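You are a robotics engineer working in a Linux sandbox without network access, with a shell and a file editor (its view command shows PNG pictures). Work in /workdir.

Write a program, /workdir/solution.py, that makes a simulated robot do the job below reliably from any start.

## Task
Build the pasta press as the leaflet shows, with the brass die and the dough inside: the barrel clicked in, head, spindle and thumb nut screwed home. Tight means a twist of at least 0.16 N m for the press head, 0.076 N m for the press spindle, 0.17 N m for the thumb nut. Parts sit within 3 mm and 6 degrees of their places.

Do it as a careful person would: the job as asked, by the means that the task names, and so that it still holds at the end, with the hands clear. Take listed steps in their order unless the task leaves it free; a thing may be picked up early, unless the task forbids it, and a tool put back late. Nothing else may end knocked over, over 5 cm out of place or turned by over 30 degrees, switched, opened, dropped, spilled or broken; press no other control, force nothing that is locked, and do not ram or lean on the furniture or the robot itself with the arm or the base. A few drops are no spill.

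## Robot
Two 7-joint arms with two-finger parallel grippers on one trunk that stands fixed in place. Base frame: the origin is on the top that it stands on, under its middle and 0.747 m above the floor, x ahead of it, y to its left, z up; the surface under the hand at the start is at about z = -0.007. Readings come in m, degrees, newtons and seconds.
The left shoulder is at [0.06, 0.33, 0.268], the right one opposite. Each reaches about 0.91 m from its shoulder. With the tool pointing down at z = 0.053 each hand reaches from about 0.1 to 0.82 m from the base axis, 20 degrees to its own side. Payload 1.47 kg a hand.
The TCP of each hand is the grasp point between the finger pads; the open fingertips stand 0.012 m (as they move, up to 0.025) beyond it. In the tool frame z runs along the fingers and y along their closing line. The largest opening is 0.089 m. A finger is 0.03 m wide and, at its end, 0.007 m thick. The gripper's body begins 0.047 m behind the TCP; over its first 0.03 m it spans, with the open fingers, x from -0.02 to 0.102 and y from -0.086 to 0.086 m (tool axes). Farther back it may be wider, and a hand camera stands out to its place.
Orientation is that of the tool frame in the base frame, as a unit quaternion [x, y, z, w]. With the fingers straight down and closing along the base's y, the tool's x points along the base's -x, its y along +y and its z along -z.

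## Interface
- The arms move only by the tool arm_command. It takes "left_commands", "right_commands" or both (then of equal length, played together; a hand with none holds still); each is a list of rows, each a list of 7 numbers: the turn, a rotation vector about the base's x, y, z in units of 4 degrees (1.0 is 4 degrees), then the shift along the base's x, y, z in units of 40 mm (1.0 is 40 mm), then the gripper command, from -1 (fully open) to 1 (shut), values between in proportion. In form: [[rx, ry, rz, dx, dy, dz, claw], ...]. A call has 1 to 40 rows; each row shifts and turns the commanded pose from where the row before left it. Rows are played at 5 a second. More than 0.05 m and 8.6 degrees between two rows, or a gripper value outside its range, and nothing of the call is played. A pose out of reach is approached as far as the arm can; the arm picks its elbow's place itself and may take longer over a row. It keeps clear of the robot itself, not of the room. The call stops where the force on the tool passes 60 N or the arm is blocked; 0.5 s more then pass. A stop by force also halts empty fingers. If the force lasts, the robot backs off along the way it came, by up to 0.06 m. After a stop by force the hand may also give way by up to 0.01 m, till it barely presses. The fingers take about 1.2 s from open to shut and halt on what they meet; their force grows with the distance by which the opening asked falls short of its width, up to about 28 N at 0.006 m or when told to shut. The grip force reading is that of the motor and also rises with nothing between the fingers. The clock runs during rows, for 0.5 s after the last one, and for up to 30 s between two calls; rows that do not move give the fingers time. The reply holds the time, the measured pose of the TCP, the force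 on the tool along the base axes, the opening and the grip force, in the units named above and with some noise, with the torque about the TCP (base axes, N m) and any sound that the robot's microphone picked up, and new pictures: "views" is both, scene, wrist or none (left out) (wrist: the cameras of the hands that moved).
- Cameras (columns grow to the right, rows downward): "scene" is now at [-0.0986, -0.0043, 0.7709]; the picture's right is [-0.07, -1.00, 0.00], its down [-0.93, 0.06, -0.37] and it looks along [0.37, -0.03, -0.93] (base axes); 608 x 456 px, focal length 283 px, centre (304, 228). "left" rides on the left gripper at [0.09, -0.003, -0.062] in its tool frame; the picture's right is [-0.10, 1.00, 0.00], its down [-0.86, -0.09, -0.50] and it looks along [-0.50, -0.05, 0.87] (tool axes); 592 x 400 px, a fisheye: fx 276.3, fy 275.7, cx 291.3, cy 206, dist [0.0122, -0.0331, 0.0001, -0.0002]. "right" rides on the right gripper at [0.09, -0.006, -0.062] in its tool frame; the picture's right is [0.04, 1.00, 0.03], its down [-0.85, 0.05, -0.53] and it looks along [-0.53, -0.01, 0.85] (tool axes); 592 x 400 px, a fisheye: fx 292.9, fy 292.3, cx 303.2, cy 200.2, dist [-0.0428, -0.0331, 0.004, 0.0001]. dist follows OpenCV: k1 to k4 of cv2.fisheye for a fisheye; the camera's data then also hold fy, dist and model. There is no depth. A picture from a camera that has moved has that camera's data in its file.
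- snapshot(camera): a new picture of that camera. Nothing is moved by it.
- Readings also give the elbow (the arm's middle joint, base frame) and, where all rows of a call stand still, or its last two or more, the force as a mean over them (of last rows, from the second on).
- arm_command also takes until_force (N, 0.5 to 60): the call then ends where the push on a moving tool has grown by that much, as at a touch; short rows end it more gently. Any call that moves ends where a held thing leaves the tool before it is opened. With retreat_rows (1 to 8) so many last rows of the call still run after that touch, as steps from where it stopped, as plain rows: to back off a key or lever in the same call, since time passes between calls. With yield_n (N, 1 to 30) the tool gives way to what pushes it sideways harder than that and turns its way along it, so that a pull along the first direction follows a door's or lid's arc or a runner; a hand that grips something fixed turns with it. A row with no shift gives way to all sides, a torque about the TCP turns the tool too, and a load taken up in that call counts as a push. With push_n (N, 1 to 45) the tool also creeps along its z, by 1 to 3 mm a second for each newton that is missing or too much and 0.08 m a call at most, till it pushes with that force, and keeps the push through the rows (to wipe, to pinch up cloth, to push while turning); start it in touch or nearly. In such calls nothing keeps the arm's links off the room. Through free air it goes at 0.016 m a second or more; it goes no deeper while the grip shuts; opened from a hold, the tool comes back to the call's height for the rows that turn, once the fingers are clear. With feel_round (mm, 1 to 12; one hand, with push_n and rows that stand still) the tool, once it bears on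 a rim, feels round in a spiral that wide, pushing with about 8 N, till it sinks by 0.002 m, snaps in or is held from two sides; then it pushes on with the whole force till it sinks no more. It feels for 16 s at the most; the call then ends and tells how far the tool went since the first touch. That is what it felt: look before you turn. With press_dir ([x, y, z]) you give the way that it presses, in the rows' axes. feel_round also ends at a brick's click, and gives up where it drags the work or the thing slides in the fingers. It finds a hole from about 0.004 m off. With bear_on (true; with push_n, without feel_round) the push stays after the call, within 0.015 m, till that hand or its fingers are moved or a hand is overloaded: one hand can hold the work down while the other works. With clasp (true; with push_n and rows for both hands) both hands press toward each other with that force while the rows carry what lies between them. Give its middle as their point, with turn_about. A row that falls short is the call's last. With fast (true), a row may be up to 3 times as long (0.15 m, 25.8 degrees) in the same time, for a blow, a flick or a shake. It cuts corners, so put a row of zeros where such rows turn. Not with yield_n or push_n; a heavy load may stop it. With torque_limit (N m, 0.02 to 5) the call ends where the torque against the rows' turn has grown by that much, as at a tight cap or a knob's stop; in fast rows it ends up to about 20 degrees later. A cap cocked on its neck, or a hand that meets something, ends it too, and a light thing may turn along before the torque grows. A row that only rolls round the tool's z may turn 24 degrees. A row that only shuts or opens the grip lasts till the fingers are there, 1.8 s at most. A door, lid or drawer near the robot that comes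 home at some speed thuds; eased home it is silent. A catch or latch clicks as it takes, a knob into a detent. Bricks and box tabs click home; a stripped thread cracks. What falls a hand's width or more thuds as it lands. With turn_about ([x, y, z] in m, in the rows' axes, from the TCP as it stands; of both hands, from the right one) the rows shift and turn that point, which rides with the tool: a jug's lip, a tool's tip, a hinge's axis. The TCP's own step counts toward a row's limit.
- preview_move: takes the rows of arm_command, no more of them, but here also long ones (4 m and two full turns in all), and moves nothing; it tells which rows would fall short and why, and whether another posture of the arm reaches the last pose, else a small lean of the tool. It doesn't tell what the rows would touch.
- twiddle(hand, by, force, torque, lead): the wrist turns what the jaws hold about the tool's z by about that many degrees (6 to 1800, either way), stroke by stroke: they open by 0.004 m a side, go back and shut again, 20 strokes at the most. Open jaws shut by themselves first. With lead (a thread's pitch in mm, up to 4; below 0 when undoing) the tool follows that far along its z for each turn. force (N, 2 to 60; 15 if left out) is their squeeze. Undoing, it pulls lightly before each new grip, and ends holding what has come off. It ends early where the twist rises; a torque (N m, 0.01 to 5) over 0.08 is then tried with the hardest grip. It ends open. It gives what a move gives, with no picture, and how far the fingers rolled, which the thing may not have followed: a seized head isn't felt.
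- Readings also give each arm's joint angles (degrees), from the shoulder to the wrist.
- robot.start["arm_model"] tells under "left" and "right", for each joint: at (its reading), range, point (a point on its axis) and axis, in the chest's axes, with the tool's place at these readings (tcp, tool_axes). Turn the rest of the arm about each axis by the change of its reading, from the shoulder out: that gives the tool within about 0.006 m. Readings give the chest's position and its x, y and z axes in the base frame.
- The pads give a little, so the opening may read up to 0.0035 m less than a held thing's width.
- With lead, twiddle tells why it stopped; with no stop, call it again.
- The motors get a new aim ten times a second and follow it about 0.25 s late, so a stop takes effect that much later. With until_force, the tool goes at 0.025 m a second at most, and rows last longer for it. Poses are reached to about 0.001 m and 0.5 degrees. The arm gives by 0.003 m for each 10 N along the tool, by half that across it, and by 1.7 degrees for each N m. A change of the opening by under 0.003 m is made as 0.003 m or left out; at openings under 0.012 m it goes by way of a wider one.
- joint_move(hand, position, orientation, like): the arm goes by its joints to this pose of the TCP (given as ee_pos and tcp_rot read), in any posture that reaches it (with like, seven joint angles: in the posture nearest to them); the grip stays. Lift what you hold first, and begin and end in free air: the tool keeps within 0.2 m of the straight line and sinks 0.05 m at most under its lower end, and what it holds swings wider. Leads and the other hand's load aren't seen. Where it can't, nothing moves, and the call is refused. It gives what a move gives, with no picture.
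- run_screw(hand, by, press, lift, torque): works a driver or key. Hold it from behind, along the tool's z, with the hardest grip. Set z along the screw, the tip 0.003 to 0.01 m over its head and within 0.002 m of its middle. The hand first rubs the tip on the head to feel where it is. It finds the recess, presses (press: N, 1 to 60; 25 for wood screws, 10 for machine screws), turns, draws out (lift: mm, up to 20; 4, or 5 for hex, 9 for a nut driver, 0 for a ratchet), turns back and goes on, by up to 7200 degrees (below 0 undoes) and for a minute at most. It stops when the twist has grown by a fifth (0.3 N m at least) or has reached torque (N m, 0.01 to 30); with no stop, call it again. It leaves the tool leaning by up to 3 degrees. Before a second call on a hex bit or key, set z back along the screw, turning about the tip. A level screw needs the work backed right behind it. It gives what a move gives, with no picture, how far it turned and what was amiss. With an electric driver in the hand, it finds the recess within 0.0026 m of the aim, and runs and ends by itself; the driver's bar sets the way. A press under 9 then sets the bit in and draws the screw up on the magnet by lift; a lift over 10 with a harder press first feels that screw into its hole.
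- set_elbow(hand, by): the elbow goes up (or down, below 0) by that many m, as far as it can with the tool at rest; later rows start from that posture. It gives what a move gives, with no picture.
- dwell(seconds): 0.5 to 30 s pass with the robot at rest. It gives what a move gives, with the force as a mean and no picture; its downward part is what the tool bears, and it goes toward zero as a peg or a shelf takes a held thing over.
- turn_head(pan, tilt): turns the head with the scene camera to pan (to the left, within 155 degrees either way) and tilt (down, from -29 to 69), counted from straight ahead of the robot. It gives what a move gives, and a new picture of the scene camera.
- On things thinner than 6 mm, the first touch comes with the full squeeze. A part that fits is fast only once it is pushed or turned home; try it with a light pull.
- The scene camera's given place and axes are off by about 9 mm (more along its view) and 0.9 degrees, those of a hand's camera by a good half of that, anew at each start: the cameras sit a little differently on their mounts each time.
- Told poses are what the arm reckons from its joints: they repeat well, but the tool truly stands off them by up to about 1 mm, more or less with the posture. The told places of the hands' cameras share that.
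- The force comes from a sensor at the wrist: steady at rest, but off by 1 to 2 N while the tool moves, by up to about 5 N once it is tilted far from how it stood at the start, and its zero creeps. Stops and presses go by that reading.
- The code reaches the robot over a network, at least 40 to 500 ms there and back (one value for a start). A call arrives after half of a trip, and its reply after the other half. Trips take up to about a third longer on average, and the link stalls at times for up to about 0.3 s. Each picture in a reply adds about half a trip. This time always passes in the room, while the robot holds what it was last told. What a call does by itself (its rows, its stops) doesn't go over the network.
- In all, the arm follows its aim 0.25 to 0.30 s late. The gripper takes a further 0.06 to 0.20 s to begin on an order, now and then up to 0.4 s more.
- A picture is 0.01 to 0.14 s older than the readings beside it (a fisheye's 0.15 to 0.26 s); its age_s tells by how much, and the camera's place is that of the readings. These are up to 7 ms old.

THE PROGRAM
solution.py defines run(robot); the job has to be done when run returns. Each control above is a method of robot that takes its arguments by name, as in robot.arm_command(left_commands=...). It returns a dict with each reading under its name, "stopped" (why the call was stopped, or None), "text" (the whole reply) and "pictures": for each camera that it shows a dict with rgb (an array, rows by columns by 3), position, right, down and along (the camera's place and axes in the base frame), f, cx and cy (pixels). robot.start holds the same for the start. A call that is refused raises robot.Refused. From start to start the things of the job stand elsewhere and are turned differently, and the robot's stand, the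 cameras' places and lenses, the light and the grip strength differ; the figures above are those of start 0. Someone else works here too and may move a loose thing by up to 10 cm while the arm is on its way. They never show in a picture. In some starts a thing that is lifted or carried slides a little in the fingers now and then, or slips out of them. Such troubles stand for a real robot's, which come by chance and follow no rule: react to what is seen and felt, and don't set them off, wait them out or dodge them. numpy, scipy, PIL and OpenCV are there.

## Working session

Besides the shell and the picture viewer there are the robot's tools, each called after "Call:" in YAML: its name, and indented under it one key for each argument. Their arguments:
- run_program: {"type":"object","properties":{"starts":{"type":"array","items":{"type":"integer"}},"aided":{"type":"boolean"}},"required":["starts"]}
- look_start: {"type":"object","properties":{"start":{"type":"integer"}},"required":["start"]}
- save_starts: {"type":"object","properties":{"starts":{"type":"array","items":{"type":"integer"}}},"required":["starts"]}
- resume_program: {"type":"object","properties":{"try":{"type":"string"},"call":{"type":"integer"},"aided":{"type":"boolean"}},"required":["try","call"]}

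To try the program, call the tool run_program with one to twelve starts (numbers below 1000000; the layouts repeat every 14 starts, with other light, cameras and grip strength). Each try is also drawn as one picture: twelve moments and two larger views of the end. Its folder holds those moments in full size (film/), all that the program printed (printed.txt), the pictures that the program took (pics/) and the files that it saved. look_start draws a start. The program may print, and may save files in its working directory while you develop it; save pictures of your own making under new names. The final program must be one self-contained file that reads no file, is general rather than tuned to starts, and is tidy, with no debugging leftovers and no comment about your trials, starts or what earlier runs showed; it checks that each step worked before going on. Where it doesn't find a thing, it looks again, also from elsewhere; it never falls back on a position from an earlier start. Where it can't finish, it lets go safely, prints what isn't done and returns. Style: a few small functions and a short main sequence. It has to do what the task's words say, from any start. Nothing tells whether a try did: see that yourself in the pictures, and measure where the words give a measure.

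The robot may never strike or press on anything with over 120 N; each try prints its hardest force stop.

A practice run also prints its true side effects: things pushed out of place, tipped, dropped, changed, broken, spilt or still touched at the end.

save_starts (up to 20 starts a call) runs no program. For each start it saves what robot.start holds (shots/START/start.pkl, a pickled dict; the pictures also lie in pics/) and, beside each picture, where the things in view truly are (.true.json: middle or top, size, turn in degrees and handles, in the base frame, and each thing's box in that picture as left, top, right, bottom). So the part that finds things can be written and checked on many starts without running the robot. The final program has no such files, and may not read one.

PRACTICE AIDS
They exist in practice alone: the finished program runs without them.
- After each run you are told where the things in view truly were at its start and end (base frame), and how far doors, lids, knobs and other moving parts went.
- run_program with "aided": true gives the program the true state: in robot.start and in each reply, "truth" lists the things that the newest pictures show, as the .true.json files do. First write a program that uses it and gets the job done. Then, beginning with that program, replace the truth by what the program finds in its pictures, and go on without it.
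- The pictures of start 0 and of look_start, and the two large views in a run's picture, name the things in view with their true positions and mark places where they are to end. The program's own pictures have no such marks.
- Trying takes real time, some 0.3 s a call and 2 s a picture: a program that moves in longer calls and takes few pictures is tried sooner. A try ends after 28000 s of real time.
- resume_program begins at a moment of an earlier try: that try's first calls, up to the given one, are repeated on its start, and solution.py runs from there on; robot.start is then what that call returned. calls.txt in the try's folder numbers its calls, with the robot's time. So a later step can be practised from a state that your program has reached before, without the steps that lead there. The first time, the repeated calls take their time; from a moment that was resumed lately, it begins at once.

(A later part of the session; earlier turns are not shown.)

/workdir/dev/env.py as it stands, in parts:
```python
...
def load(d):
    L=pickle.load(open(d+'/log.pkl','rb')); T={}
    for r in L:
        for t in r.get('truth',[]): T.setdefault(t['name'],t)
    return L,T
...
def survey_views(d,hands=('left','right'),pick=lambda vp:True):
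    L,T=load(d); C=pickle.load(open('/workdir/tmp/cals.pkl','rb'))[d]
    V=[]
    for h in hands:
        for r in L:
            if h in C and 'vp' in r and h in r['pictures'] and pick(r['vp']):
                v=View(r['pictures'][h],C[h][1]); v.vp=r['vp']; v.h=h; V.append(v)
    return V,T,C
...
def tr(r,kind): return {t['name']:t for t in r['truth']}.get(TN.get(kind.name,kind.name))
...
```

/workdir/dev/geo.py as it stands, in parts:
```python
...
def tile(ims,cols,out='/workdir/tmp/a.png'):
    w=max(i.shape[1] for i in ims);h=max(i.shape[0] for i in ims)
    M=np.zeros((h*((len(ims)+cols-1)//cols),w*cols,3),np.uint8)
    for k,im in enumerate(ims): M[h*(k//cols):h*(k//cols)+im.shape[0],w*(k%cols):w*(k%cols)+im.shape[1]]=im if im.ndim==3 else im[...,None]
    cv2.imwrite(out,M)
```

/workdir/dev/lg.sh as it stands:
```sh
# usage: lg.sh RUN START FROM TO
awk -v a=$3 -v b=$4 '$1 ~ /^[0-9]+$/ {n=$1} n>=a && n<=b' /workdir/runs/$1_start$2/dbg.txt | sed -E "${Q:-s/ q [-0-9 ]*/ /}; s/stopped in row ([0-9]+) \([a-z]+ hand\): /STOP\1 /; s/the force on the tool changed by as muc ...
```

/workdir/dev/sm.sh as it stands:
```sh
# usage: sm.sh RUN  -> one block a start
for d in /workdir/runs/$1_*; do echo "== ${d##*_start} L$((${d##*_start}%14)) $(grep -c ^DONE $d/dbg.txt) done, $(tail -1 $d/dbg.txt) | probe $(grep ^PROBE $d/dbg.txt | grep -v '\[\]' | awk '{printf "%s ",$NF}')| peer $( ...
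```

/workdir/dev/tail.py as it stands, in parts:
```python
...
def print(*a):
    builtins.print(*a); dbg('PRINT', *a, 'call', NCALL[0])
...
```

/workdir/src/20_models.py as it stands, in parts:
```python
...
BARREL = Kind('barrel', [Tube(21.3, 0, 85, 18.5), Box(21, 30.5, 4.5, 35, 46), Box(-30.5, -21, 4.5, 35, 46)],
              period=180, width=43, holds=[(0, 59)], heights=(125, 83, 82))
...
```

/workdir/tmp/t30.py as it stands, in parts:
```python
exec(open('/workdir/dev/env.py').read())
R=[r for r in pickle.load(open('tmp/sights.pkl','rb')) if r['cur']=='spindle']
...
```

Call:
run_program:
  starts: [112,127,100,115,145,104,105,120,107,150,109,111]
  aided: true

```text
start 112: the program ran to its end; ended at 1315 s after 509 calls; force stops 0; side effects: none; picture: runs/031_start112/film.png
truly, at the start (base frame, m): brass die middle [0.109, 0.192, 0.002], turned -119.0 degrees; pasta dough middle [0.329, 0.203, 0.011], turned -66.0 degrees; press piston middle [0.27, 0.114, 0.004], turned -62.0 degrees; press crank middle [0.053, -0.2, 0.017], turned -90.0 degrees; press barrel middle [0.322, 0.007, 0.039], turned -89.0 degrees; press head middle [0.159, -0.15, 0.008], turned -77.0 degrees; press spindle middle [0.285, -0.176, 0.052], turned -122.0 degrees; thumb nut middle [0.188, -0.299, 0.001], turned -53.0 degrees; pasta press leaflet middle [0.5, -0.026, 0.125], turned -97.0 degrees; spindle block middle [0.285, -0.176, 0.01], turned -122.0 degrees; dowel middle [0.295, 0.411, 0.016], turned 178.0 degrees
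truly, at the end (base frame, m): press piston middle [0.205, -0.031, 0.15], turned -62.0 degrees; press crank middle [0.213, -0.071, 0.263], turned -79.0 degrees; press barrel middle [0.205, -0.031, 0.126], turned -92.0 degrees; press head middle [0.205, -0.031, 0.171], turned -17.0 degrees; press spindle middle [0.205, -0.031, 0.212], turned 13.0 degrees; thumb nut middle [0.205, -0.031, 0.26], turned -102.0 degrees; dowel middle [0.295, 0.411, 0.016], turned 178.0 degrees; dowel middle [0.248, 0.413, 0.016], turned 178.0 degrees; dowel middle [0.199, 0.414, 0.016], turned -2.0 degrees; dowel rest middle [0.223, 0.413, 0.004], turned -92.0 degrees; dowel middle [0.154, 0.415, 0.016], turned 178.0 degrees; spindle block middle [0.285, -0.176, 0.01], turned -122.0 degrees; pasta press leaflet middle [0.5, -0.026, 0.125], turned -97.0 degrees; steel die middle [0.1, 0.102, 0.002], turned -72.0 degrees; rack knob middle [0.163, 0.57, 0.012], turned -92.0 degrees
head: it is not where it was

start 127: the program ran to its end; ended at 1464 s after 537 calls; force stops 0; side effects: none; picture: runs/031_start127/film.png
truly, at the start (base frame, m): brass die middle [0.426, 0.126, -0.001], turned 68.0 degrees; pasta dough middle [0.296, 0.342, 0.008], turned 45.0 degrees; press piston middle [0.431, 0.247, 0.001], turned 20.0 degrees; press crank middle [0.71, 0.399, 0.013], turned 25.0 degrees; press barrel middle [0.404, 0.327, 0.032], turned 70.0 degrees; press head middle [0.638, 0.262, 0.005], turned 68.0 degrees; press spindle middle [0.6, 0.458, 0.044], turned 17.0 degrees; thumb nut middle [0.511, 0.496, -0.001], turned 38.0 degrees; pasta press leaflet middle [0.379, 0.604, 0.121], turned 42.0 degrees
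truly, at the end (base frame, m): press crank middle [0.533, 0.334, 0.233], turned -26.0 degrees; press barrel middle [0.501, 0.35, 0.11], turned 43.0 degrees; press head middle [0.501, 0.35, 0.15], turned -128.0 degrees; press spindle middle [0.501, 0.35, 0.188], turned 66.0 degrees; thumb nut middle [0.501, 0.35, 0.23], turned 30.0 degrees; rack head middle [0.226, -0.149, 0.003], turned 133.0 degrees; spindle block middle [0.6, 0.458, 0.007], turned 17.0 degrees; pasta press leaflet middle [0.379, 0.604, 0.121], turned 42.0 degrees; steel die middle [0.48, 0.18, -0.001], turned 63.0 degrees
spindle: it did not go in

start 100: the program ran to its end; ended at 1639 s after 702 calls; force stops 0; side effects: none; picture: runs/031_start100/film.png
truly, at the start (base frame, m): brass die middle [0.084, 0.201, 0.0], turned -66.0 degrees; pasta dough middle [0.272, 0.149, 0.01], turned -81.0 degrees; press piston middle [0.2, 0.201, 0.002], turned -96.0 degrees; press crank middle [0.057, -0.145, 0.016], turned -97.0 degrees; press barrel middle [0.24, 0.072, 0.037], turned -75.0 degrees; press head middle [0.14, -0.166, 0.007], turned -97.0 degrees; press spindle middle [0.271, -0.179, 0.05], turned -83.0 degrees; thumb nut middle [0.13, -0.268, 0.0], turned -107.0 degrees; dowel middle [0.299, 0.414, 0.013], turned -4.0 degrees; dowel middle [0.255, 0.417, 0.013], turned -4.0 degrees; pasta press leaflet middle [0.486, -0.022, 0.12], turned -101.0 degrees; dowel middle [0.21, 0.42, 0.013], turned -4.0 degrees; dowel rest middle [0.233, 0.418, 0.002], turned -94.0 degrees; dowel middle [0.165, 0.422, 0.013], turned -4.0 degrees; spindle block middle [0.271, -0.179, 0.009], turned -83.0 degrees; drying rack leaflet middle [0.536, 0.694, 0.12], turned -94.0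 degrees
truly, at the end (base frame, m): press crank middle [0.188, 0.016, 0.257], turned 102.0 degrees; press barrel middle [0.198, -0.026, 0.124], turned 86.0 degrees; press head middle [0.198, -0.026, 0.169], turned 117.0 degrees; press spindle middle [0.198, -0.026, 0.21], turned 13.0 degrees; thumb nut middle [0.13, -0.268, 0.0], turned -107.0 degrees; mill paddle middle [0.241, -0.464, 0.04], turned -64.0 degrees; spindle block middle [0.271, -0.179, 0.009], turned -83.0 degrees; pasta press leaflet middle [0.486, -0.022, 0.12], turned -101.0 degrees; sieve disk middle [0.101, -0.47, 0.004], turned -94.0 degrees
thumb nut: the hand met something on its way down
thumb nut: no hand gets there
thumb nut: no hand gets there
thumb nut: no hand gets there
thumb nut: no hand gets there
thumb nut: no hand gets there

start 115: the program ran to its end; ended at 1278 s after 527 calls; force stops 0; side effects: none; picture: runs/031_start115/film.png
truly, at the start (base frame, m): brass die middle [0.112, 0.221, 0.008], turned -66.0 degrees; pasta dough middle [0.348, 0.178, 0.017], turned -124.0 degrees; press piston middle [0.188, 0.217, 0.01], turned -115.0 degrees; press crank middle [0.049, -0.202, 0.022], turned -73.0 degrees; press barrel middle [0.213, 0.089, 0.042], turned -38.0 degrees; press head middle [0.144, -0.17, 0.014], turned -82.0 degrees; press spindle middle [0.253, -0.141, 0.055], turned -105.0 degrees; thumb nut middle [0.225, -0.271, 0.007], turned -66.0 degrees; pasta press leaflet middle [0.431, -0.152, 0.125], turned -88.0 degrees; dowel middle [0.29, 0.421, 0.023], turned 177.0 degrees; dowel middle [0.242, 0.424, 0.023], turned 177.0 degrees; dowel middle [0.193, 0.426, 0.023], turned 177.0 degrees; dowel rest middle [0.216, 0.425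, 0.011], turned -93.0 degrees; mill paddle middle [0.233, -0.457, 0.045], turned -63.0 degrees; dowel middle [0.141, 0.429, 0.023], turned -3.0 degrees; spindle block middle [0.253, -0.141, 0.016], turned -105.0 degrees
truly, at the end (base frame, m): brass die middle [0.112, 0.221, 0.008], turned -66.0 degrees; pasta dough middle [0.348, 0.178, 0.017], turned -124.0 degrees; press piston middle [0.188, 0.217, 0.01], turned -115.0 degrees; press crank middle [0.049, -0.202, 0.022], turned -73.0 degrees; press barrel middle [0.274, 0.167, 0.022], turned -35.0 degrees; press head middle [0.144, -0.17, 0.014], turned -82.0 degrees; press spindle middle [0.253, -0.141, 0.055], turned -105.0 degrees; thumb nut middle [0.225, -0.271, 0.007], turned -66.0 degrees; spindle block middle [0.253, -0.141, 0.016], turned -105.0 degrees; steel die middle [0.084, 0.117, 0.008], turned -73.0 degrees; pasta press leaflet middle [0.431, -0.152, 0.125], turned -88.0 degrees; mill paddle middle [0.233, -0.457, 0.045], turned -63.0 degrees; sieve disk middle [0.092, -0.465, 0.012], turned -93.0 degrees
barrel: it is not where it was
barrel: the fingers did not take it
barrel: the fingers did not take it
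barrel: the fingers did not take it
barrel: the fingers did not take it
barrel: the fingers did not take it

start 145: the program ran to its end; ended at 1168 s after 418 calls; force stops 0; side effects: none; picture: runs/031_start145/film.png
truly, at the start (base frame, m): brass die middle [0.465, 0.124, -0.001], turned 56.0 degrees; pasta dough middle [0.229, 0.347, 0.008], turned 25.0 degrees; press piston middle [0.334, 0.263, 0.001], turned 33.0 degrees; press crank middle [0.624, 0.312, 0.014], turned 82.0 degrees; press barrel middle [0.369, 0.428, 0.035], turned 64.0 degrees; press head middle [0.593, 0.473, 0.005], turned 47.0 degrees; press spindle middle [0.556, 0.563, 0.048], turned 40.0 degrees; thumb nut middle [0.64, 0.589, -0.002], turned 52.0 degrees; pasta press leaflet middle [0.294, 0.642, 0.127], turned 47.0 degrees; spindle block middle [0.556, 0.563, 0.007], turned 40.0 degrees; steel die middle [0.486, 0.223, -0.001], turned 68.0 degrees
truly, at the end (base frame, m): press crank middle [0.523, 0.417, 0.256], turned 37.0 degrees; press barrel middle [0.492, 0.392, 0.121], turned 49.0 degrees; press head middle [0.492, 0.392, 0.166], turned -50.0 degrees; press spindle middle [0.492, 0.393, 0.207], turned 129.0 degrees; thumb nut middle [0.492, 0.393, 0.253], turned -18.0 degrees; rack head middle [0.263, -0.128, 0.003], turned 138.0 degrees; spindle block middle [0.556, 0.563, 0.007], turned 40.0 degrees; steel die middle [0.486, 0.223, -0.001], turned 68.0 degrees

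start 104: the program ran to its end; ended at 1324 s after 489 calls; force stops 0; side effects: none; picture: runs/031_start104/film.png
truly, at the start (base frame, m): brass die middle [0.037, -0.125, -0.001], turned -64.0 degrees; pasta dough middle [0.227, -0.145, 0.008], turned -83.0 degrees; press piston middle [0.124, -0.107, 0.001], turned -115.0 degrees; press crank middle [0.105, -0.57, 0.014], turned -64.0 degrees; press barrel middle [0.169, -0.229, 0.035], turned -57.0 degrees; press head middle [0.164, -0.456, 0.005], turned -107.0 degrees; press spindle middle [0.258, -0.459, 0.048], turned -103.0 degrees; thumb nut middle [0.283, -0.559, -0.002], turned -79.0 degrees; sieve disk middle [0.178, -0.81, 0.002], turned -84.0 degrees; pasta press leaflet middle [0.466, -0.331, 0.12], turned -94.0 degrees; mill paddle middle [0.316, -0.78, 0.037], turned -54.0 degrees; cross bar middle [0.082, -0.982, 0.0], turned 6.0 degrees; dowel middle [0.222, 0.095, 0.013], turned 6.0 degrees; dowel middle [0.174, 0.09, 0.013], turned 6.0 degrees; blue crock middle [0.279, -0.99, 0.038], turned -84.0 degrees
truly, at the end (base frame, m): brass die middle [0.196, -0.355, 0.088], turned 146.0 degrees; pasta dough middle [0.197, -0.354, 0.114], turned -141.0 degrees; press piston middle [0.196, -0.355, 0.143], turned 155.0 degrees; press crank middle [0.234, -0.366, 0.255], turned -16.0 degrees; press barrel middle [0.196, -0.355, 0.12], turned -83.0 degrees; press head middle [0.196, -0.355, 0.164], turned -99.0 degrees; press spindle middle [0.196, -0.355, 0.205], turned 166.0 degrees; thumb nut middle [0.196, -0.355, 0.251], turned 130.0 degrees; drying rack leaflet middle [0.4, 0.413, 0.12], turned -84.0 degrees; spindle block middle [0.258, -0.459, 0.007],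 turned -103.0 degrees; dowel middle [0.222, 0.095, 0.013], turned 6.0 degrees; pasta press leaflet middle [0.466, -0.331, 0.12], turned -94.0 degrees; rack knob middle [0.07, 0.234, 0.01], turned -84.0 degrees; steel die middle [0.073, -0.239, -0.001], turned -64.0 degrees; dowel middle [0.174, 0.09, 0.013], turned 6.0 degrees

start 105: the program ran to its end; ended at 1627 s after 597 calls; force stops 0; side effects: none; picture: runs/031_start105/film.png
truly, at the start (base frame, m): brass die middle [0.064, 0.191, 0.006], turned -107.0 degrees; pasta dough middle [0.304, 0.184, 0.015], turned -104.0 degrees; press piston middle [0.182, 0.203, 0.008], turned -74.0 degrees; press crank middle [0.012, -0.116, 0.021], turned -76.0 degrees; press barrel middle [0.224, 0.068, 0.042], turned -79.0 degrees; press head middle [0.152, -0.168, 0.012], turned -85.0 degrees; press spindle middle [0.291, -0.196, 0.055], turned -84.0 degrees; thumb nut middle [0.212, -0.234, 0.005], turned -94.0 degrees; pasta press leaflet middle [0.481, 0.017, 0.126], turned -92.0 degrees; spindle block middle [0.291, -0.196, 0.014], turned -84.0 degrees; dowel middle [0.274, 0.423, 0.019], turned -179.0 degrees; dowel middle [0.23, 0.422, 0.019], turned -179.0 degrees; dowel middle [0.183, 0.421, 0.019], turned 1.0 degrees; dowel rest middle [0.206, 0.422, 0.008], turned -89.0 degrees; dowel middle [0.14, 0.421, 0.019], turned -179.0 degrees
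truly, at the end (base frame, m): press piston middle [0.206, -0.023, 0.151], turned -104.0 degrees; press crank middle [0.239, -0.002, 0.263], turned 32.0 degrees; press barrel middle [0.206, -0.023, 0.128], turned 91.0 degrees; press head middle [0.206, -0.023, 0.173], turned -32.0 degrees; press spindle middle [0.206, -0.023, 0.213], turned 34.0 degrees; thumb nut middle [0.206, -0.023, 0.26], turned 118.0 degrees; dowel middle [0.274, 0.423, 0.019], turned -179.0 degrees; dowel middle [0.23, 0.422, 0.019], turned -179.0 degrees; dowel middle [0.183, 0.421, 0.019], turned 1.0 degrees; dowel rest middle [0.206, 0.422, 0.008], turned -89.0 degrees; dowel middle [0.14, 0.421, 0.019], turned -179.0 degrees; pasta press leaflet middle [0.481, 0.017, 0.126], turned -92.0 degrees; steel die middle [0.095, 0.105, 0.006], turned -69.0 degrees; spindle block middle [0.29, -0.196, 0.014], turned -84.0 degrees
crank: it has to be set down and taken anew

start 120: the program ran to its end; ended at 1245 s after 534 calls; force stops 0; side effects: dr dowel was pushed out of place; dr rest b was pushed out of place; dr dowel was pushed out of place; picture: runs/031_start120/film.png
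truly, at the start (base frame, m): brass die middle [0.032, 0.186, 0.003], turned -112.0 degrees; pasta dough middle [0.378, 0.098, 0.012], turned -89.0 degrees; press piston middle [0.1, 0.208, 0.005], turned -108.0 degrees; press crank middle [0.06, -0.117, 0.018], turned -70.0 degrees; press barrel middle [0.206, 0.084, 0.039], turned -74.0 degrees; press head middle [0.141, -0.179, 0.009], turned -108.0 degrees; press spindle middle [0.318, -0.166, 0.052], turned -109.0 degrees; thumb nut middle [0.229, -0.271, 0.002], turned -110.0 degrees; pasta press leaflet middle [0.513, 0.024, 0.127], turned -97.0 degrees; dowel middle [0.316, 0.392, 0.016], turned 173.0 degrees; dowel middle [0.271, 0.397, 0.016], turned 173.0 degrees; spindle block middle [0.318, -0.166, 0.011], turned -109.0 degrees; dowel middle [0.226, 0.402, 0.016], turned 173.0 degrees; dowel rest middle [0.247, 0.4, 0.005], turned -97.0 degrees; dowel middle [0.181, 0.407, 0.016], turned 173.0 degrees; steel die middle [0.097, 0.1, 0.003], turned -77.0 degrees
truly, at the end (base frame, m): brass die middle [0.032, 0.186, 0.003], turned -112.0 degrees; pasta dough middle [0.378, 0.098, 0.012], turned -89.0 degrees; press piston middle [0.1, 0.208, 0.005], turned -108.0 degrees; press crank middle [0.06, -0.117, 0.018], turned -70.0 degrees; press barrel middle [0.246, 0.37, 0.017], turned 156.0 degrees; press head middle [0.141, -0.179, 0.009], turned -108.0 degrees; press spindle middle [0.318, -0.166, 0.052], turned -109.0 degrees; thumb nut middle [0.229, -0.271, 0.002], turned -110.0 degrees; spindle block middle [0.318, -0.166, 0.011], turned -109.0 degrees; steel die middle [0.097, 0.1, 0.003], turned -77.0 degrees; pasta press leaflet middle [0.513, 0.024, 0.127], turned -97.0 degrees; mill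 paddle middle [0.212, -0.482, 0.042], turned -67.0 degrees
barrel: it slipped out of the fingers
barrel: the fingers did not take it
barrel: the fingers did not take it
barrel: the fingers did not take it
barrel: the fingers did not take it
barrel: the fingers did not take it

start 107: the program ran to its end; ended at 1327 s after 516 calls; force stops 0; side effects: none; picture: runs/031_start107/film.png
truly, at the start (base frame, m): brass die middle [0.06, 0.193, 0.005], turned -76.0 degrees; pasta dough middle [0.227, 0.108, 0.014], turned -94.0 degrees; press piston middle [0.167, 0.13, 0.007], turned -127.0 degrees; press crank middle [0.117, -0.186, 0.02], turned -92.0 degrees; press barrel middle [0.101, 0.028, 0.04], turned -78.0 degrees; press head middle [0.092, -0.071, 0.011], turned -77.0 degrees; press spindle middle [0.256, -0.161, 0.053], turned -64.0 degrees; thumb nut middle [0.171, -0.273, 0.004], turned -81.0 degrees; pasta press leaflet middle [0.454, -0.008, 0.139], turned -86.0 degrees; spindle block middle [0.256, -0.161, 0.013], turned -64.0 degrees; dowel middle [0.281, 0.433, 0.018], turned 180.0 degrees; dowel middle [0.236, 0.433, 0.018], turned 180.0 degrees; dowel middle [0.192, 0.433, 0.018], turned 180.0 degrees; dowel rest middle [0.213, 0.433, 0.007], turned -90.0 degrees; dowel middle [0.147, 0.433, 0.018], turned 180.0 degrees
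truly, at the end (base frame, m): press piston middle [0.206, -0.012, 0.147], turned -152.0 degrees; press crank middle [0.207, -0.051, 0.257], turned -89.0 degrees; press barrel middle [0.206, -0.012, 0.125], turned -90.0 degrees; press head middle [0.206, -0.012, 0.168], turned -33.0 degrees; press spindle middle [0.206, -0.012, 0.209], turned 93.0 degrees; thumb nut middle [0.206, -0.012, 0.254], turned -110.0 degrees; dowel middle [0.281, 0.433, 0.018], turned 180.0 degrees; dowel middle [0.236, 0.433, 0.018], turned 180.0 degrees; dowel middle [0.192, 0.433, 0.018], turned 180.0 degrees; dowel rest middle [0.213, 0.433, 0.007], turned -90.0 degrees; dowel middle [0.147, 0.433, 0.018], turned 180.0 degrees; pasta press leaflet middle [0.454, -0.008, 0.139], turned -86.0 degrees; spindle block middle [0.256, -0.161, 0.013], turned -64.0 degrees; steel die middle [0.097, 0.119, 0.005], turned -70.0 degrees
piston: it slipped out of the fingers

start 150: the program ran to its end; ended at 1261 s after 444 calls; force stops 0; side effects: none; picture: runs/031_start150/film.png
truly, at the start (base frame, m): brass die middle [0.494, 0.088, 0.001], turned 40.0 degrees; pasta dough middle [0.348, 0.266, 0.011], turned 32.0 degrees; press piston middle [0.427, 0.154, 0.003], turned 15.0 degrees; press crank middle [0.757, 0.372, 0.017], turned 44.0 degrees; press barrel middle [0.425, 0.308, 0.038], turned 55.0 degrees; press head middle [0.626, 0.29, 0.007], turned 6.0 degrees; press spindle middle [0.629, 0.437, 0.052], turned 73.0 degrees; thumb nut middle [0.666, 0.517, 0.0], turned 14.0 degrees; pasta press leaflet middle [0.394, 0.597, 0.12], turned 62.0 degrees; rack head middle [0.262, -0.148, 0.005], turned 134.0 degrees
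truly, at the end (base frame, m): press crank middle [0.522, 0.396, 0.267], turned 95.0 degrees; press barrel middle [0.526, 0.356, 0.127], turned -136.0 degrees; press head middle [0.526, 0.356, 0.173], turned 37.0 degrees; press spindle middle [0.526, 0.356, 0.215], turned -173.0 degrees; thumb nut middle [0.526, 0.356, 0.264], turned 89.0 degrees; rack head middle [0.262, -0.148, 0.005], turned 134.0 degrees; spindle block middle [0.629, 0.437, 0.01], turned 73.0 degrees; pasta press leaflet middle [0.394, 0.597, 0.12], turned 62.0 degrees; steel die middle [0.508, 0.187, 0.001], turned 64.0 degrees; rack knob middle [0.136, -0.104, 0.011], turned 44.0 degrees

start 109: the program ran to its end; ended at 1784 s after 648 calls; force stops 0; side effects: none; picture: runs/031_start109/film.png
truly, at the start (base frame, m): brass die middle [0.023, 0.209, 0.003], turned -121.0 degrees; pasta dough middle [0.206, 0.1, 0.012], turned -114.0 degrees; press piston middle [0.256, 0.238, 0.005], turned -71.0 degrees; press crank middle [0.071, -0.135, 0.018], turned -88.0 degrees; press barrel middle [0.322, 0.034, 0.038], turned -24.0 degrees; press head middle [0.135, -0.008, 0.009], turned -85.0 degrees; press spindle middle [0.185, -0.147, 0.05], turned -62.0 degrees; thumb nut middle [0.326, -0.18, 0.003], turned -111.0 degrees; pasta press leaflet middle [0.476, 0.08, 0.125], turned -88.0 degrees; dowel middle [0.259, 0.445, 0.017], turned -177.0 degrees; dowel middle [0.213, 0.442, 0.017], turned -177.0 degrees; dowel middle [0.165, 0.44, 0.017], turned 3.0 degrees; dowel rest middle [0.189, 0.441, 0.006], turned -87.0 degrees
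truly, at the end (base frame, m): press piston middle [0.207, -0.004, 0.143], turned -74.0 degrees; press crank middle [0.197, 0.032, 0.249], turned 106.0 degrees; press barrel middle [0.207, -0.004, 0.12], turned -87.0 degrees; press head middle [0.207, -0.004, 0.163], turned -75.0 degrees; press spindle middle [0.207, -0.004, 0.202], turned 108.0 degrees; thumb nut middle [0.207, -0.004, 0.246], turned -93.0 degrees; dowel middle [0.259, 0.445, 0.017], turned -177.0 degrees; dowel middle [0.213, 0.442, 0.017], turned -177.0 degrees; dowel middle [0.165, 0.44, 0.017], turned 3.0 degrees; pasta press leaflet middle [0.476, 0.08, 0.125], turned -88.0 degrees; dowel rest middle [0.189, 0.441, 0.006], turned -87.0 degrees; dowel middle [0.121, 0.437, 0.017], turned -177.0 degrees; spindle block middle [0.184, -0.147, 0.011], turned -62.0 degrees; steel die middle [0.091, 0.12, 0.003], turned -67.0 degrees
spindle: it did not go in
crank: it has to be set down and taken anew

start 111: the program ran to its end; ended at 1088 s after 431 calls; force stops 0; side effects: pp barrel was dropped, not set down; picture: runs/031_start111/film.png
truly, at the start (base frame, m): brass die middle [0.177, -0.073, -0.001], turned -77.0 degrees; pasta dough middle [0.258, -0.152, 0.008], turned -80.0 degrees; press piston middle [0.091, -0.159, 0.001], turned -66.0 degrees; press crank middle [0.054, -0.484, 0.014], turned -89.0 degrees; press barrel middle [0.227, -0.243, 0.034], turned -55.0 degrees; press head middle [0.187, -0.507, 0.005], turned -62.0 degrees; press spindle middle [0.285, -0.456, 0.047], turned -107.0 degrees; thumb nut middle [0.156, -0.607, -0.001], turned -75.0 degrees; sieve disk middle [0.182, -0.81, 0.002], turned -84.0 degrees; dowel middle [0.225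, 0.094, 0.012], turned 6.0 degrees; mill paddle middle [0.319, -0.781, 0.04], turned -54.0 degrees; cross bar middle [0.084, -0.981, 0.0], turned 6.0 degrees; dowel middle [0.182, 0.09, 0.012], turned 6.0 degrees; pasta press leaflet middle [0.485, -0.391, 0.135], turned -73.0 degrees
truly, at the end (base frame, m): brass die middle [0.112, -0.011, -0.001], turned -25.0 degrees; pasta dough middle [0.282, -0.105, 0.01], turned -30.0 degrees; press piston middle [0.091, -0.159, 0.001], turned -66.0 degrees; press crank middle [0.054, -0.484, 0.014], turned -89.0 degrees; press barrel middle [0.231, -0.087, 0.013], turned 75.0 degrees; press head middle [0.187, -0.507, 0.005], turned -62.0 degrees; press spindle middle [0.285, -0.456, 0.047], turned -107.0 degrees; thumb nut middle [0.156, -0.607, -0.001], turned -75.0 degrees; spindle block middle [0.285, -0.456, 0.007], turned -107.0 degrees; steel die middle [0.081, -0.238, -0.001], turned -64.0 degrees; drying rack leaflet middle [0.413, 0.411, 0.135], turned -84.0 degrees; pasta press leaflet middle [0.485, -0.391, 0.135], turned -73.0 degrees; dowel middle [0.225, 0.094, 0.012], turned 6.0 degrees; rack knob middle [0.081, 0.235, 0.008], turned -84.0 degrees; dowel middle [0.182, 0.09, 0.012], turned 6.0 degrees
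barrel: it is not where it was
barrel: it slipped out of the fingers
barrel: the fingers did not take it
barrel: the fingers did not take it
barrel: the fingers did not take it
barrel: the fingers did not take it
```

```bash
cd /workdir && sh dev/sm.sh 031 | grep -v "did not take it\|no hand gets"; for s in 120 111 107; do echo; n=$(grep "left the tool" runs/031_start$s/dbg.txt | head -1 | cut -d' ' -f1); X=zzz sh dev/lg.sh 031 $s $((n-8)) $((n+1)); done
```

```text
== 100 L2 7 done, real 1794 cpu 227 | probe 0.0 -0.1 17.0 0.5 0.2 | peer 0.01 0.36 0.17 0.01 | 0.48 0.49 | rubs 2
PRINT thumb nut: the hand met something on its way down call 413
CRASH Trouble('the thumb nut and the parts after it are not fitted') run:1035 run:995 install:989
== 104 L6 8 done, real 1325 cpu 68 | probe -0.8 0.2 25.2 0.7 4.3 0.9 0.8 0.9 | peer 0.07 0.49 0.22 0.07 | 0.44 0.55 | rubs 5
106 let_go/grip/rest r t225 (193.7 -355.1 169.2 h-14.0 t8.0) F 0.04 0.32 0.03 w51.5 0.0 heard: thud
== 105 L7 8 done, real 1829 cpu 125 | probe 0.5 -0.4 0.2 0.2 0.2 0.2 | peer 0.04 0.37 0.18 0.05 | 0.52 0.58 | rubs 9
167 let_go/grip/rest l t381 (203.2 -18.0 178.5 h-69.4 t23.8) F 0.02 0.36 -0.25 w51.5 0.1 heard: thud
PRINT crank: it has to be set down and taken anew call 464
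== 107 L9 8 done, real 1590 cpu 120 | probe 0.3 0.4 0.1 0.3 0.4 0.1 | peer 0.01 0.39 0.13 0.02 | 0.53 0.50 | rubs 3
232 fetch/rise/move l t447 (166.3 130.3 321.1 h0.0 t0.3) F -0.39 0.15 0.17 w3.2 1.2 heard: thud stopped in row 12 (left hand): the held thing left the tool; the commanded
PRINT piston: it slipped out of the fingers call 232
   held spindle (208.3 2.5 264.6 h60.5 t-11.7) TRUE 206 -9 z267..371 yaw -25 tilt 7 SLID [14.   0.2  1.6] [  0.  -11.8   1.1] call 379
   held crank (210.5 -88.7 312.5 h-86.3 t2.5) TRUE 208 -50 z315..362 yaw -86 tilt 0 SLID [ 0.9  0.1 -2.6] [ 1.2 -2.5  0.1] call 444
== 109 L11 8 done, real 1930 cpu 121 | probe 0.2 -0.3 22.3 -0.4 0.2 0.1 | peer -0.00 0.32 0.14 0.01 | 0.57 0.58 | rubs 9
   held spindle (207.6 -5.6 261.4 h32.7 t-2.1) TRUE 208 -4 z268..366 yaw -57 tilt 0 SLID [-1.2 -0.6 -1.8] [-0.2 -2.1  0.1] call 318
   held spindle (209.2 1.9 259.7 h63.4 t-5.8) TRUE 208 -1 z265..365 yaw -21 tilt 4 SLID [ 6.2 -0.4 -1.8] [-0.1 -5.7  0.6] call 384
PRINT spindle: it did not go in call 395
PRINT crank: it has to be set down and taken anew call 549
== 111 L13 0 done, real 1777 cpu 637 | probe | peer | | rubs 0
PRINT barrel: it is not where it was call 55
99 approach/travel/swing r t244 (226.0 -307.8 324.9 h-5.3 t-0.4) F -0.3 0.5 0.3 w12.8 2.0 like -10 -65 0 142 0 103 3  heard: thud stopped (right hand): the held thing lef
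PRINT barrel: it slipped out of the fingers call 99
CRASH Trouble('the barrel and the parts after it are not fitted') run:1035 run:995 install:989
== 112 L0 8 done, real 1514 cpu 124 | probe 0.0 -0.1 27.1 0.6 0.3 0.5 | peer 0.07 0.48 0.19 0.06 | 0.50 0.48 | rubs 3
   held dough (327.6 202.6 301.8 h-1.4 t3.4) TRUE 328 202 z301..337 yaw -65 tilt 0 SLID [-0.2 -0.3 -0.1] [-0.3  3.4 -0. ] call 194
   held piston (268.9 115.0 308.6 h-1.4 t2.5) TRUE 269 115 z309..330 yaw -63 tilt 0 SLID [-0.3 -0.2 -0.4] [-2.  -1.5  0.1] call 229
PRINT head: it is not where it was call 265
   held crank (223.3 -106.5 280.6 h-76.9 t6.0) TRUE 214 -69 z288..336 yaw -77 tilt 0 SLID [ 3.5 -1.  -7.3] [ 0.1 -6.   0.8] call 447
== 115 L3 0 done, real 2050 cpu 767 | probe | peer | | rubs 0
PRINT barrel: it is not where it was call 107
CRASH Trouble('the barrel and the parts after it are not fitted') run:1035 run:995 install:989
== 120 L8 0 done, real 1984 cpu 775 | probe | peer | | rubs 0
119 approach/travel/swing l t248 (206.8 42.7 325.0 h-23.0 t0.2) F -0.2 0.4 -0.6 w18.8 1.3 like 70 -16 0 114 0 81 -85  heard: thud, thud stopped (left hand): the held thin
PRINT barrel: it slipped out of the fingers call 119
CRASH Trouble('the barrel and the parts after it are not fitted') run:1035 run:995 install:989
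== 127 L1 8 done, real 1602 cpu 112 | probe -0.0 -0.3 17.2 -0.5 -0.8 -0.8 | peer 0.05 0.41 0.21 0.02 | 0.45 0.62 | rubs 9
PRINT spindle: it did not go in call 345
== 145 L5 8 done, real 1283 cpu 98 | probe 0.2 0.0 18.4 -0.1 -0.1 -0.2 | peer 0.02 0.37 0.17 0.04 | 0.54 0.56 | rubs 4
   held dough (494.5 391.4 302.6 h107.4 t5.5) TRUE 493 393 z302..337 yaw -5 tilt 0 SLID [1.8 0.3 1. ] [ 0.2 -5.5  0.1] call 144
== 150 L10 8 done, real 1399 cpu 106 | probe 0.5 0.8 19.9 0.9 0.7 0.7 | peer -0.05 0.33 0.17 0.00 | 0.51 0.61 | rubs 4

111 look/rest l t233 (207.3 84.0 93.6 h45.2 t0.3) F -0.06 0.06 0.16 w58.4 0.2 L20
   sight barrel (207.2 83.7 -5.3 h105.1 t0.0) TRUE 206 84 z-6..83 yaw -74 tilt 0 like 0.57
112 lower/move l t234 (206.4 83.9 93.4 h45.2 t0.3) F -0.15 0.1 0.02 w58.4 0.0 
113 lower/feel l t237 (206.8 83.9 56.6 h45.2 t0.3) F 0.09 0.4 0.37 w58.4 0.1 
114 look/rest l t238 (207.0 83.7 56.8 h45.2 t-0.1) F 0.01 0.41 0.41 w58.4 0.1 L21
   sight barrel (207.2 83.6 -5.3 h105.0 t0.0) TRUE 206 84 z-6..83 yaw -74 tilt 0 like 0.57
115 grip/rest l t240 (207.0 83.7 56.8 h45.2 t-0.1) F -0.03 0.43 0.57 w45.6 27.7 
116 fetch/move l t242 (207.1 83.8 91.6 h45.2 t-0.1) F -0.14 0.29 -3.35 w45.6 27.7 
117 rise/move l t245 (207.3 83.9 320.3 h45.2 t-0.1) F -0.05 0.57 -3.14 w45.6 27.8 
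118 look/rest l t246 (207.3 84.0 320.1 h45.2 t-0.1) F 0.03 0.28 -3.68 w45.6 27.1 L22
   held barrel (207.3 84.2 258.2 h105.0 t0.2) TRUE 207 84 z258..347 yaw -74 tilt 0
119 travel/swing l t248 (206.8 42.7 325.0 h-23.0 t0.2) F -0.2 0.4 -0.6 w18.8 1.3 like 70 -16 0 114 0 81 -85  heard: thud, thud stopped (left hand): the held thing left the tool
   TROUBLE in enter it slipped out of the fingers call 119 TRUE 207 84 z258..347 yaw -74 tilt 0
PRINT barrel: it slipped out of the fingers call 119
120 grip/rest l t250 (206.7 43.0 325.2 h-22.8 t0.2) F -0.24 0.46 -0.09 w33.2 0.0 

91 look/rest r t228 (200.4 -164.8 87.5 h15.2 t-0.1) F -0.28 0.39 0.04 w57.6 0.0 L18
   sight barrel (200.2 -164.4 -9.3 h125.6 t0.0) TRUE 200 -164 z-9..77 yaw -54 tilt 0 like 0.54
92 lower/move r t229 (200.4 -164.7 87.5 h15.6 t-0.3) F -0.32 0.41 0.03 w57.6 0.0 
93 lower/feel r t232 (200.0 -165.0 50.6 h15.7 t0.2) F -0.36 0.46 -0.09 w57.6 0.1 
94 look/rest r t233 (200.0 -165.0 50.6 h15.7 t0.2) F -0.38 0.45 0.0 w57.6 0.1 L19
   sight barrel (200.3 -164.4 -9.1 h125.7 t0.0) TRUE 200 -164 z-9..77 yaw -54 tilt 0 like 0.51
95 grip/rest r t236 (200.2 -164.9 50.7 h15.7 t0.2) F -0.4 0.72 0.08 w44.0 27.6 
96 fetch/move r t238 (200.3 -165.1 85.5 h15.7 t0.1) F -0.31 0.34 -3.21 w44.0 27.6 
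97 rise/move r t241 (200.0 -165.1 320.0 h15.7 t0.2) F -0.54 0.24 -2.74 w44.0 27.5 
98 look/rest r t242 (200.0 -165.1 319.9 h15.7 t0.2) F -0.4 0.43 -3.25 w44.0 27.3 L20
   held barrel (200.4 -165.0 260.2 h125.7 t-0.0) TRUE 200 -166 z260..347 yaw -54 tilt 0
99 travel/swing r t244 (226.0 -307.8 324.9 h-5.3 t-0.4) F -0.3 0.5 0.3 w12.8 2.0 like -10 -65 0 142 0 103 3  heard: thud stopped (right hand): the held thing left the tool
   TROUBLE in enter it slipped out of the fingers call 99 TRUE 200 -166 z260..347 yaw -54 tilt 0
PRINT barrel: it slipped out of the fingers call 99
100 grip/rest r t246 (225.9 -307.2 323.3 h-5.0 t0.3) F -0.24 0.41 -0.06 w26.9 0.0 

224 lower/move l t430 (166.0 130.6 129.2 h0.0 t0.2) F -0.59 -0.05 -0.09 w50.5 0.1 
225 lower/feel l t435 (165.9 130.5 26.6 h0.0 t-0.4) F -0.16 -0.17 -0.02 w50.5 0.0 
226 look/rest l t436 (166.1 130.4 26.8 h0.0 t-0.5) F -0.24 -0.12 -0.03 w50.5 0.1 L41
   sight piston (166.5 130.1 -3.5 h-0.1 t0.0) TRUE 167 130 z-4..17 yaw -127 tilt 0 like 0.87
227 lower/move l t438 (166.8 130.2 26.7 h-0.0 t0.3) F -0.45 0.02 -0.05 w50.5 0.0 
228 lower/feel l t439 (166.3 130.2 8.5 h-0.0 t0.3) F -0.26 -0.06 -0.18 w50.5 0.1 
229 look/rest l t440 (166.3 130.2 8.6 h-0.0 t0.3) F -0.24 0.02 -0.13 w50.5 0.0 L42
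   sight piston (166.5 130.0 -3.6 h-0.1 t0.0) TRUE 167 130 z-4..17 yaw -127 tilt 0 like 0.79
230 grip/rest l t442 (166.4 130.1 8.6 h0.0 t0.3) F -0.28 0.17 0.0 w36.5 27.9 
231 fetch/move l t444 (165.9 130.4 43.3 h0.0 t0.3) F -0.38 -0.11 -0.28 w36.5 27.5 
232 rise/move l t447 (166.3 130.3 321.1 h0.0 t0.3) F -0.39 0.15 0.17 w3.2 1.2 heard: thud STOP12 the held thing left the tool
   TROUBLE in fetch it slipped out of the fingers call 232 TRUE 167 130 z-4..17 yaw -127 tilt 0
PRINT piston: it slipped out of the fingers call 232
233 grip/rest l t449 (166.3 130.3 321.0 h0.0 t0.3) F -0.2 -0.04 -0.18 w16.8 0.0 
```

```bash
cd /workdir && X=zzz sh dev/lg.sh 031 115 100 110; grep -A1 SPOT runs/031_start115/dbg.txt | head -5 | cut -c1-200; X=zzz sh dev/lg.sh 031 100 405 416; cat > tmp/t31.py <<'E'
exec(open('/workdir/dev/env.py').read())
ims=[]
for s,ns in (('115',(106,107,112,116)),('100',(411,412))):
    for r in pickle.load(open(f'runs/031_start{s}/log.pkl','rb')):
        if ns[0]-1<=r['n']<=ns[-1] and 'mount' in r:
            im=list(r['pictures'].values())[0]['rgb'][::-1,::-1,::-1].copy(); cv2.putText(im,f"{s} {r['n']}",(5,20),0,.6,(0,255,255),1); ims.append(im)
            print(s,r['n'],tr(r,BARREL) and (tr(r,BARREL)['centre'],tr(r,BARREL)['tilt']))
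tile(ims[:4],2)
E
python3 tmp/t31.py
```

```text
100 travel/swing l t230 (211.9 91.1 319.9 h51.3 t-0.2) F -0.4 -0.4 0.1 w0.0 22.8 
102 grip/rest l t232 (212.2 91.5 319.8 h51.3 t-0.2) F -0.11 -0.2 -0.28 w56.8 0.0 
103 fetch/move l t235 (212.2 90.7 129.8 h51.3 t-0.2) F 0.18 -0.33 -0.92 w56.8 0.0 
104 look/rest l t236 (212.3 90.6 130.0 h51.3 t-0.2) F -0.1 -0.03 -0.3 w56.8 0.0 L19
   sight barrel (213.2 90.5 -0.4 h141.9 t0.0) TRUE 213 89 z0..85 yaw -38 tilt 0 like 0.62
105 lower/move l t238 (213.1 90.0 130.3 h51.8 t0.5) F -0.26 -0.03 -0.16 w56.8 0.1 
106 lower/feel l t240 (213.5 90.8 94.9 h51.8 t0.0) F 0.11 -0.05 -0.16 w56.8 0.0 
107 look/rest l t242 (213.5 90.8 95.0 h51.8 t0.0) F 0.03 0.01 -0.1 w56.8 0.1 L20
   TROUBLE in sight it is not where it was call 107 TRUE 274 167 z-10..53 yaw -35 tilt 90
PRINT barrel: it is not where it was call 107
108 grip/rest l t243 (213.5 90.8 95.0 h51.8 t0.0) F 0.02 0.02 -0.11 w70.8 0.1 
109 let_go/move l t245 (212.8 91.6 140.2 h51.8 t0.0) F -0.17 -0.09 -0.18 w70.8 0.2 
110 let_go/move l t246 (214.0 90.7 139.9 h51.8 t0.0) F -0.27 -0.06 -0.24 w70.8 0.1 
SPOT piston 186 219; brass die 110 220; thumb nut 225 -269; dough 345 178; head 144 -171; spindle 254 -140; barrel 212 90; crank 64 -236; steel die 83 115;
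STEP barrel call 99
--
SPOT piston 187 218; brass die 110 222; dough 347 180; thumb nut 225 -271; head 144 -171; spindle 254 -140; crank 64 -236; steel die 81 117;
138 approach/travel/swing l t316 (196.5 172.0 319.9 h160.5 t0.2) F -0.1 0.1 -0.2 w88.8 0.0 q 51 -53 -1 138 0 94 -148 
405 tour/move r t1060 (198.3 -26.1 319.8 h125.3 t-0.1) F -0.33 0.06 -0.58 w88.3 0.0 
406 look/rest r t1061 (198.3 -26.1 319.8 h125.3 t-0.1) F -0.34 0.09 -0.56 w88.3 0.0 L70
BEHOLD crank 0.49
DONE crank (181.8 49.5 225.5 h102.3 t8.0) TRUE 188 16 z226..288 yaw 102 tilt 8
STEP thumb nut call 406
407 travel/swing r t1068 (127.7 -276.0 319.4 h56.5 t32.0) F -0.3 0.4 -0.3 w88.3 0.0 
409 grip/rest r t1070 (127.6 -276.0 319.6 h56.5 t32.0) F -0.31 0.52 -0.49 w40.0 0.1 
410 fetch/move r t1073 (127.6 -276.5 130.2 h56.5 t32.0) F -0.23 0.63 -1.05 w40.0 0.0 
411 look/rest r t1074 (127.7 -276.4 130.4 h56.5 t32.0) F -0.45 0.42 -0.54 w40.0 0.0 L71
   sight thumb nut (129.8 -268.9 -8.1 h-3.7 t0.0) TRUE 130 -268 z-8..8 yaw -107 tilt 0 like 0.80
412 lower/move r t1076 (126.4 -274.2 129.4 h56.0 t32.0) F -0.61 0.35 -0.28 w40.0 0.0 
413 lower/feel r t1079 (125.8 -274.0 84.9 h56.0 t32.0) F -0.3 0.2 -0.4 w40.0 0.0 right hand out of reach, approached as far as the arm can: row 10 (row 10: the arm would meet the robot's body; short b
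   TROUBLE in fetch the hand met something on its way down call 413 TRUE 130 -268 z-8..8 yaw -107 tilt 0
PRINT thumb nut: the hand met something on its way down call 413
414 grip/rest r t1081 (125.8 -274.1 85.0 h56.5 t32.0) F -0.29 0.24 -0.5 w54.1 0.0 
415 let_go/move r t1083 (125.8 -274.5 130.1 h56.5 t32.0) F -0.46 0.11 -0.35 w54.1 0.1 
416 grip/rest r t1085 (125.8 -274.5 130.0 h56.5 t32.0) F -0.34 0.21 -0.59 w88.8 0.1 
115 107 ([0.274, 0.167, 0.022], 90)
115 116 ([0.274, 0.167, 0.022], 90)
100 411 ([0.198, -0.026, 0.124], 0)
```

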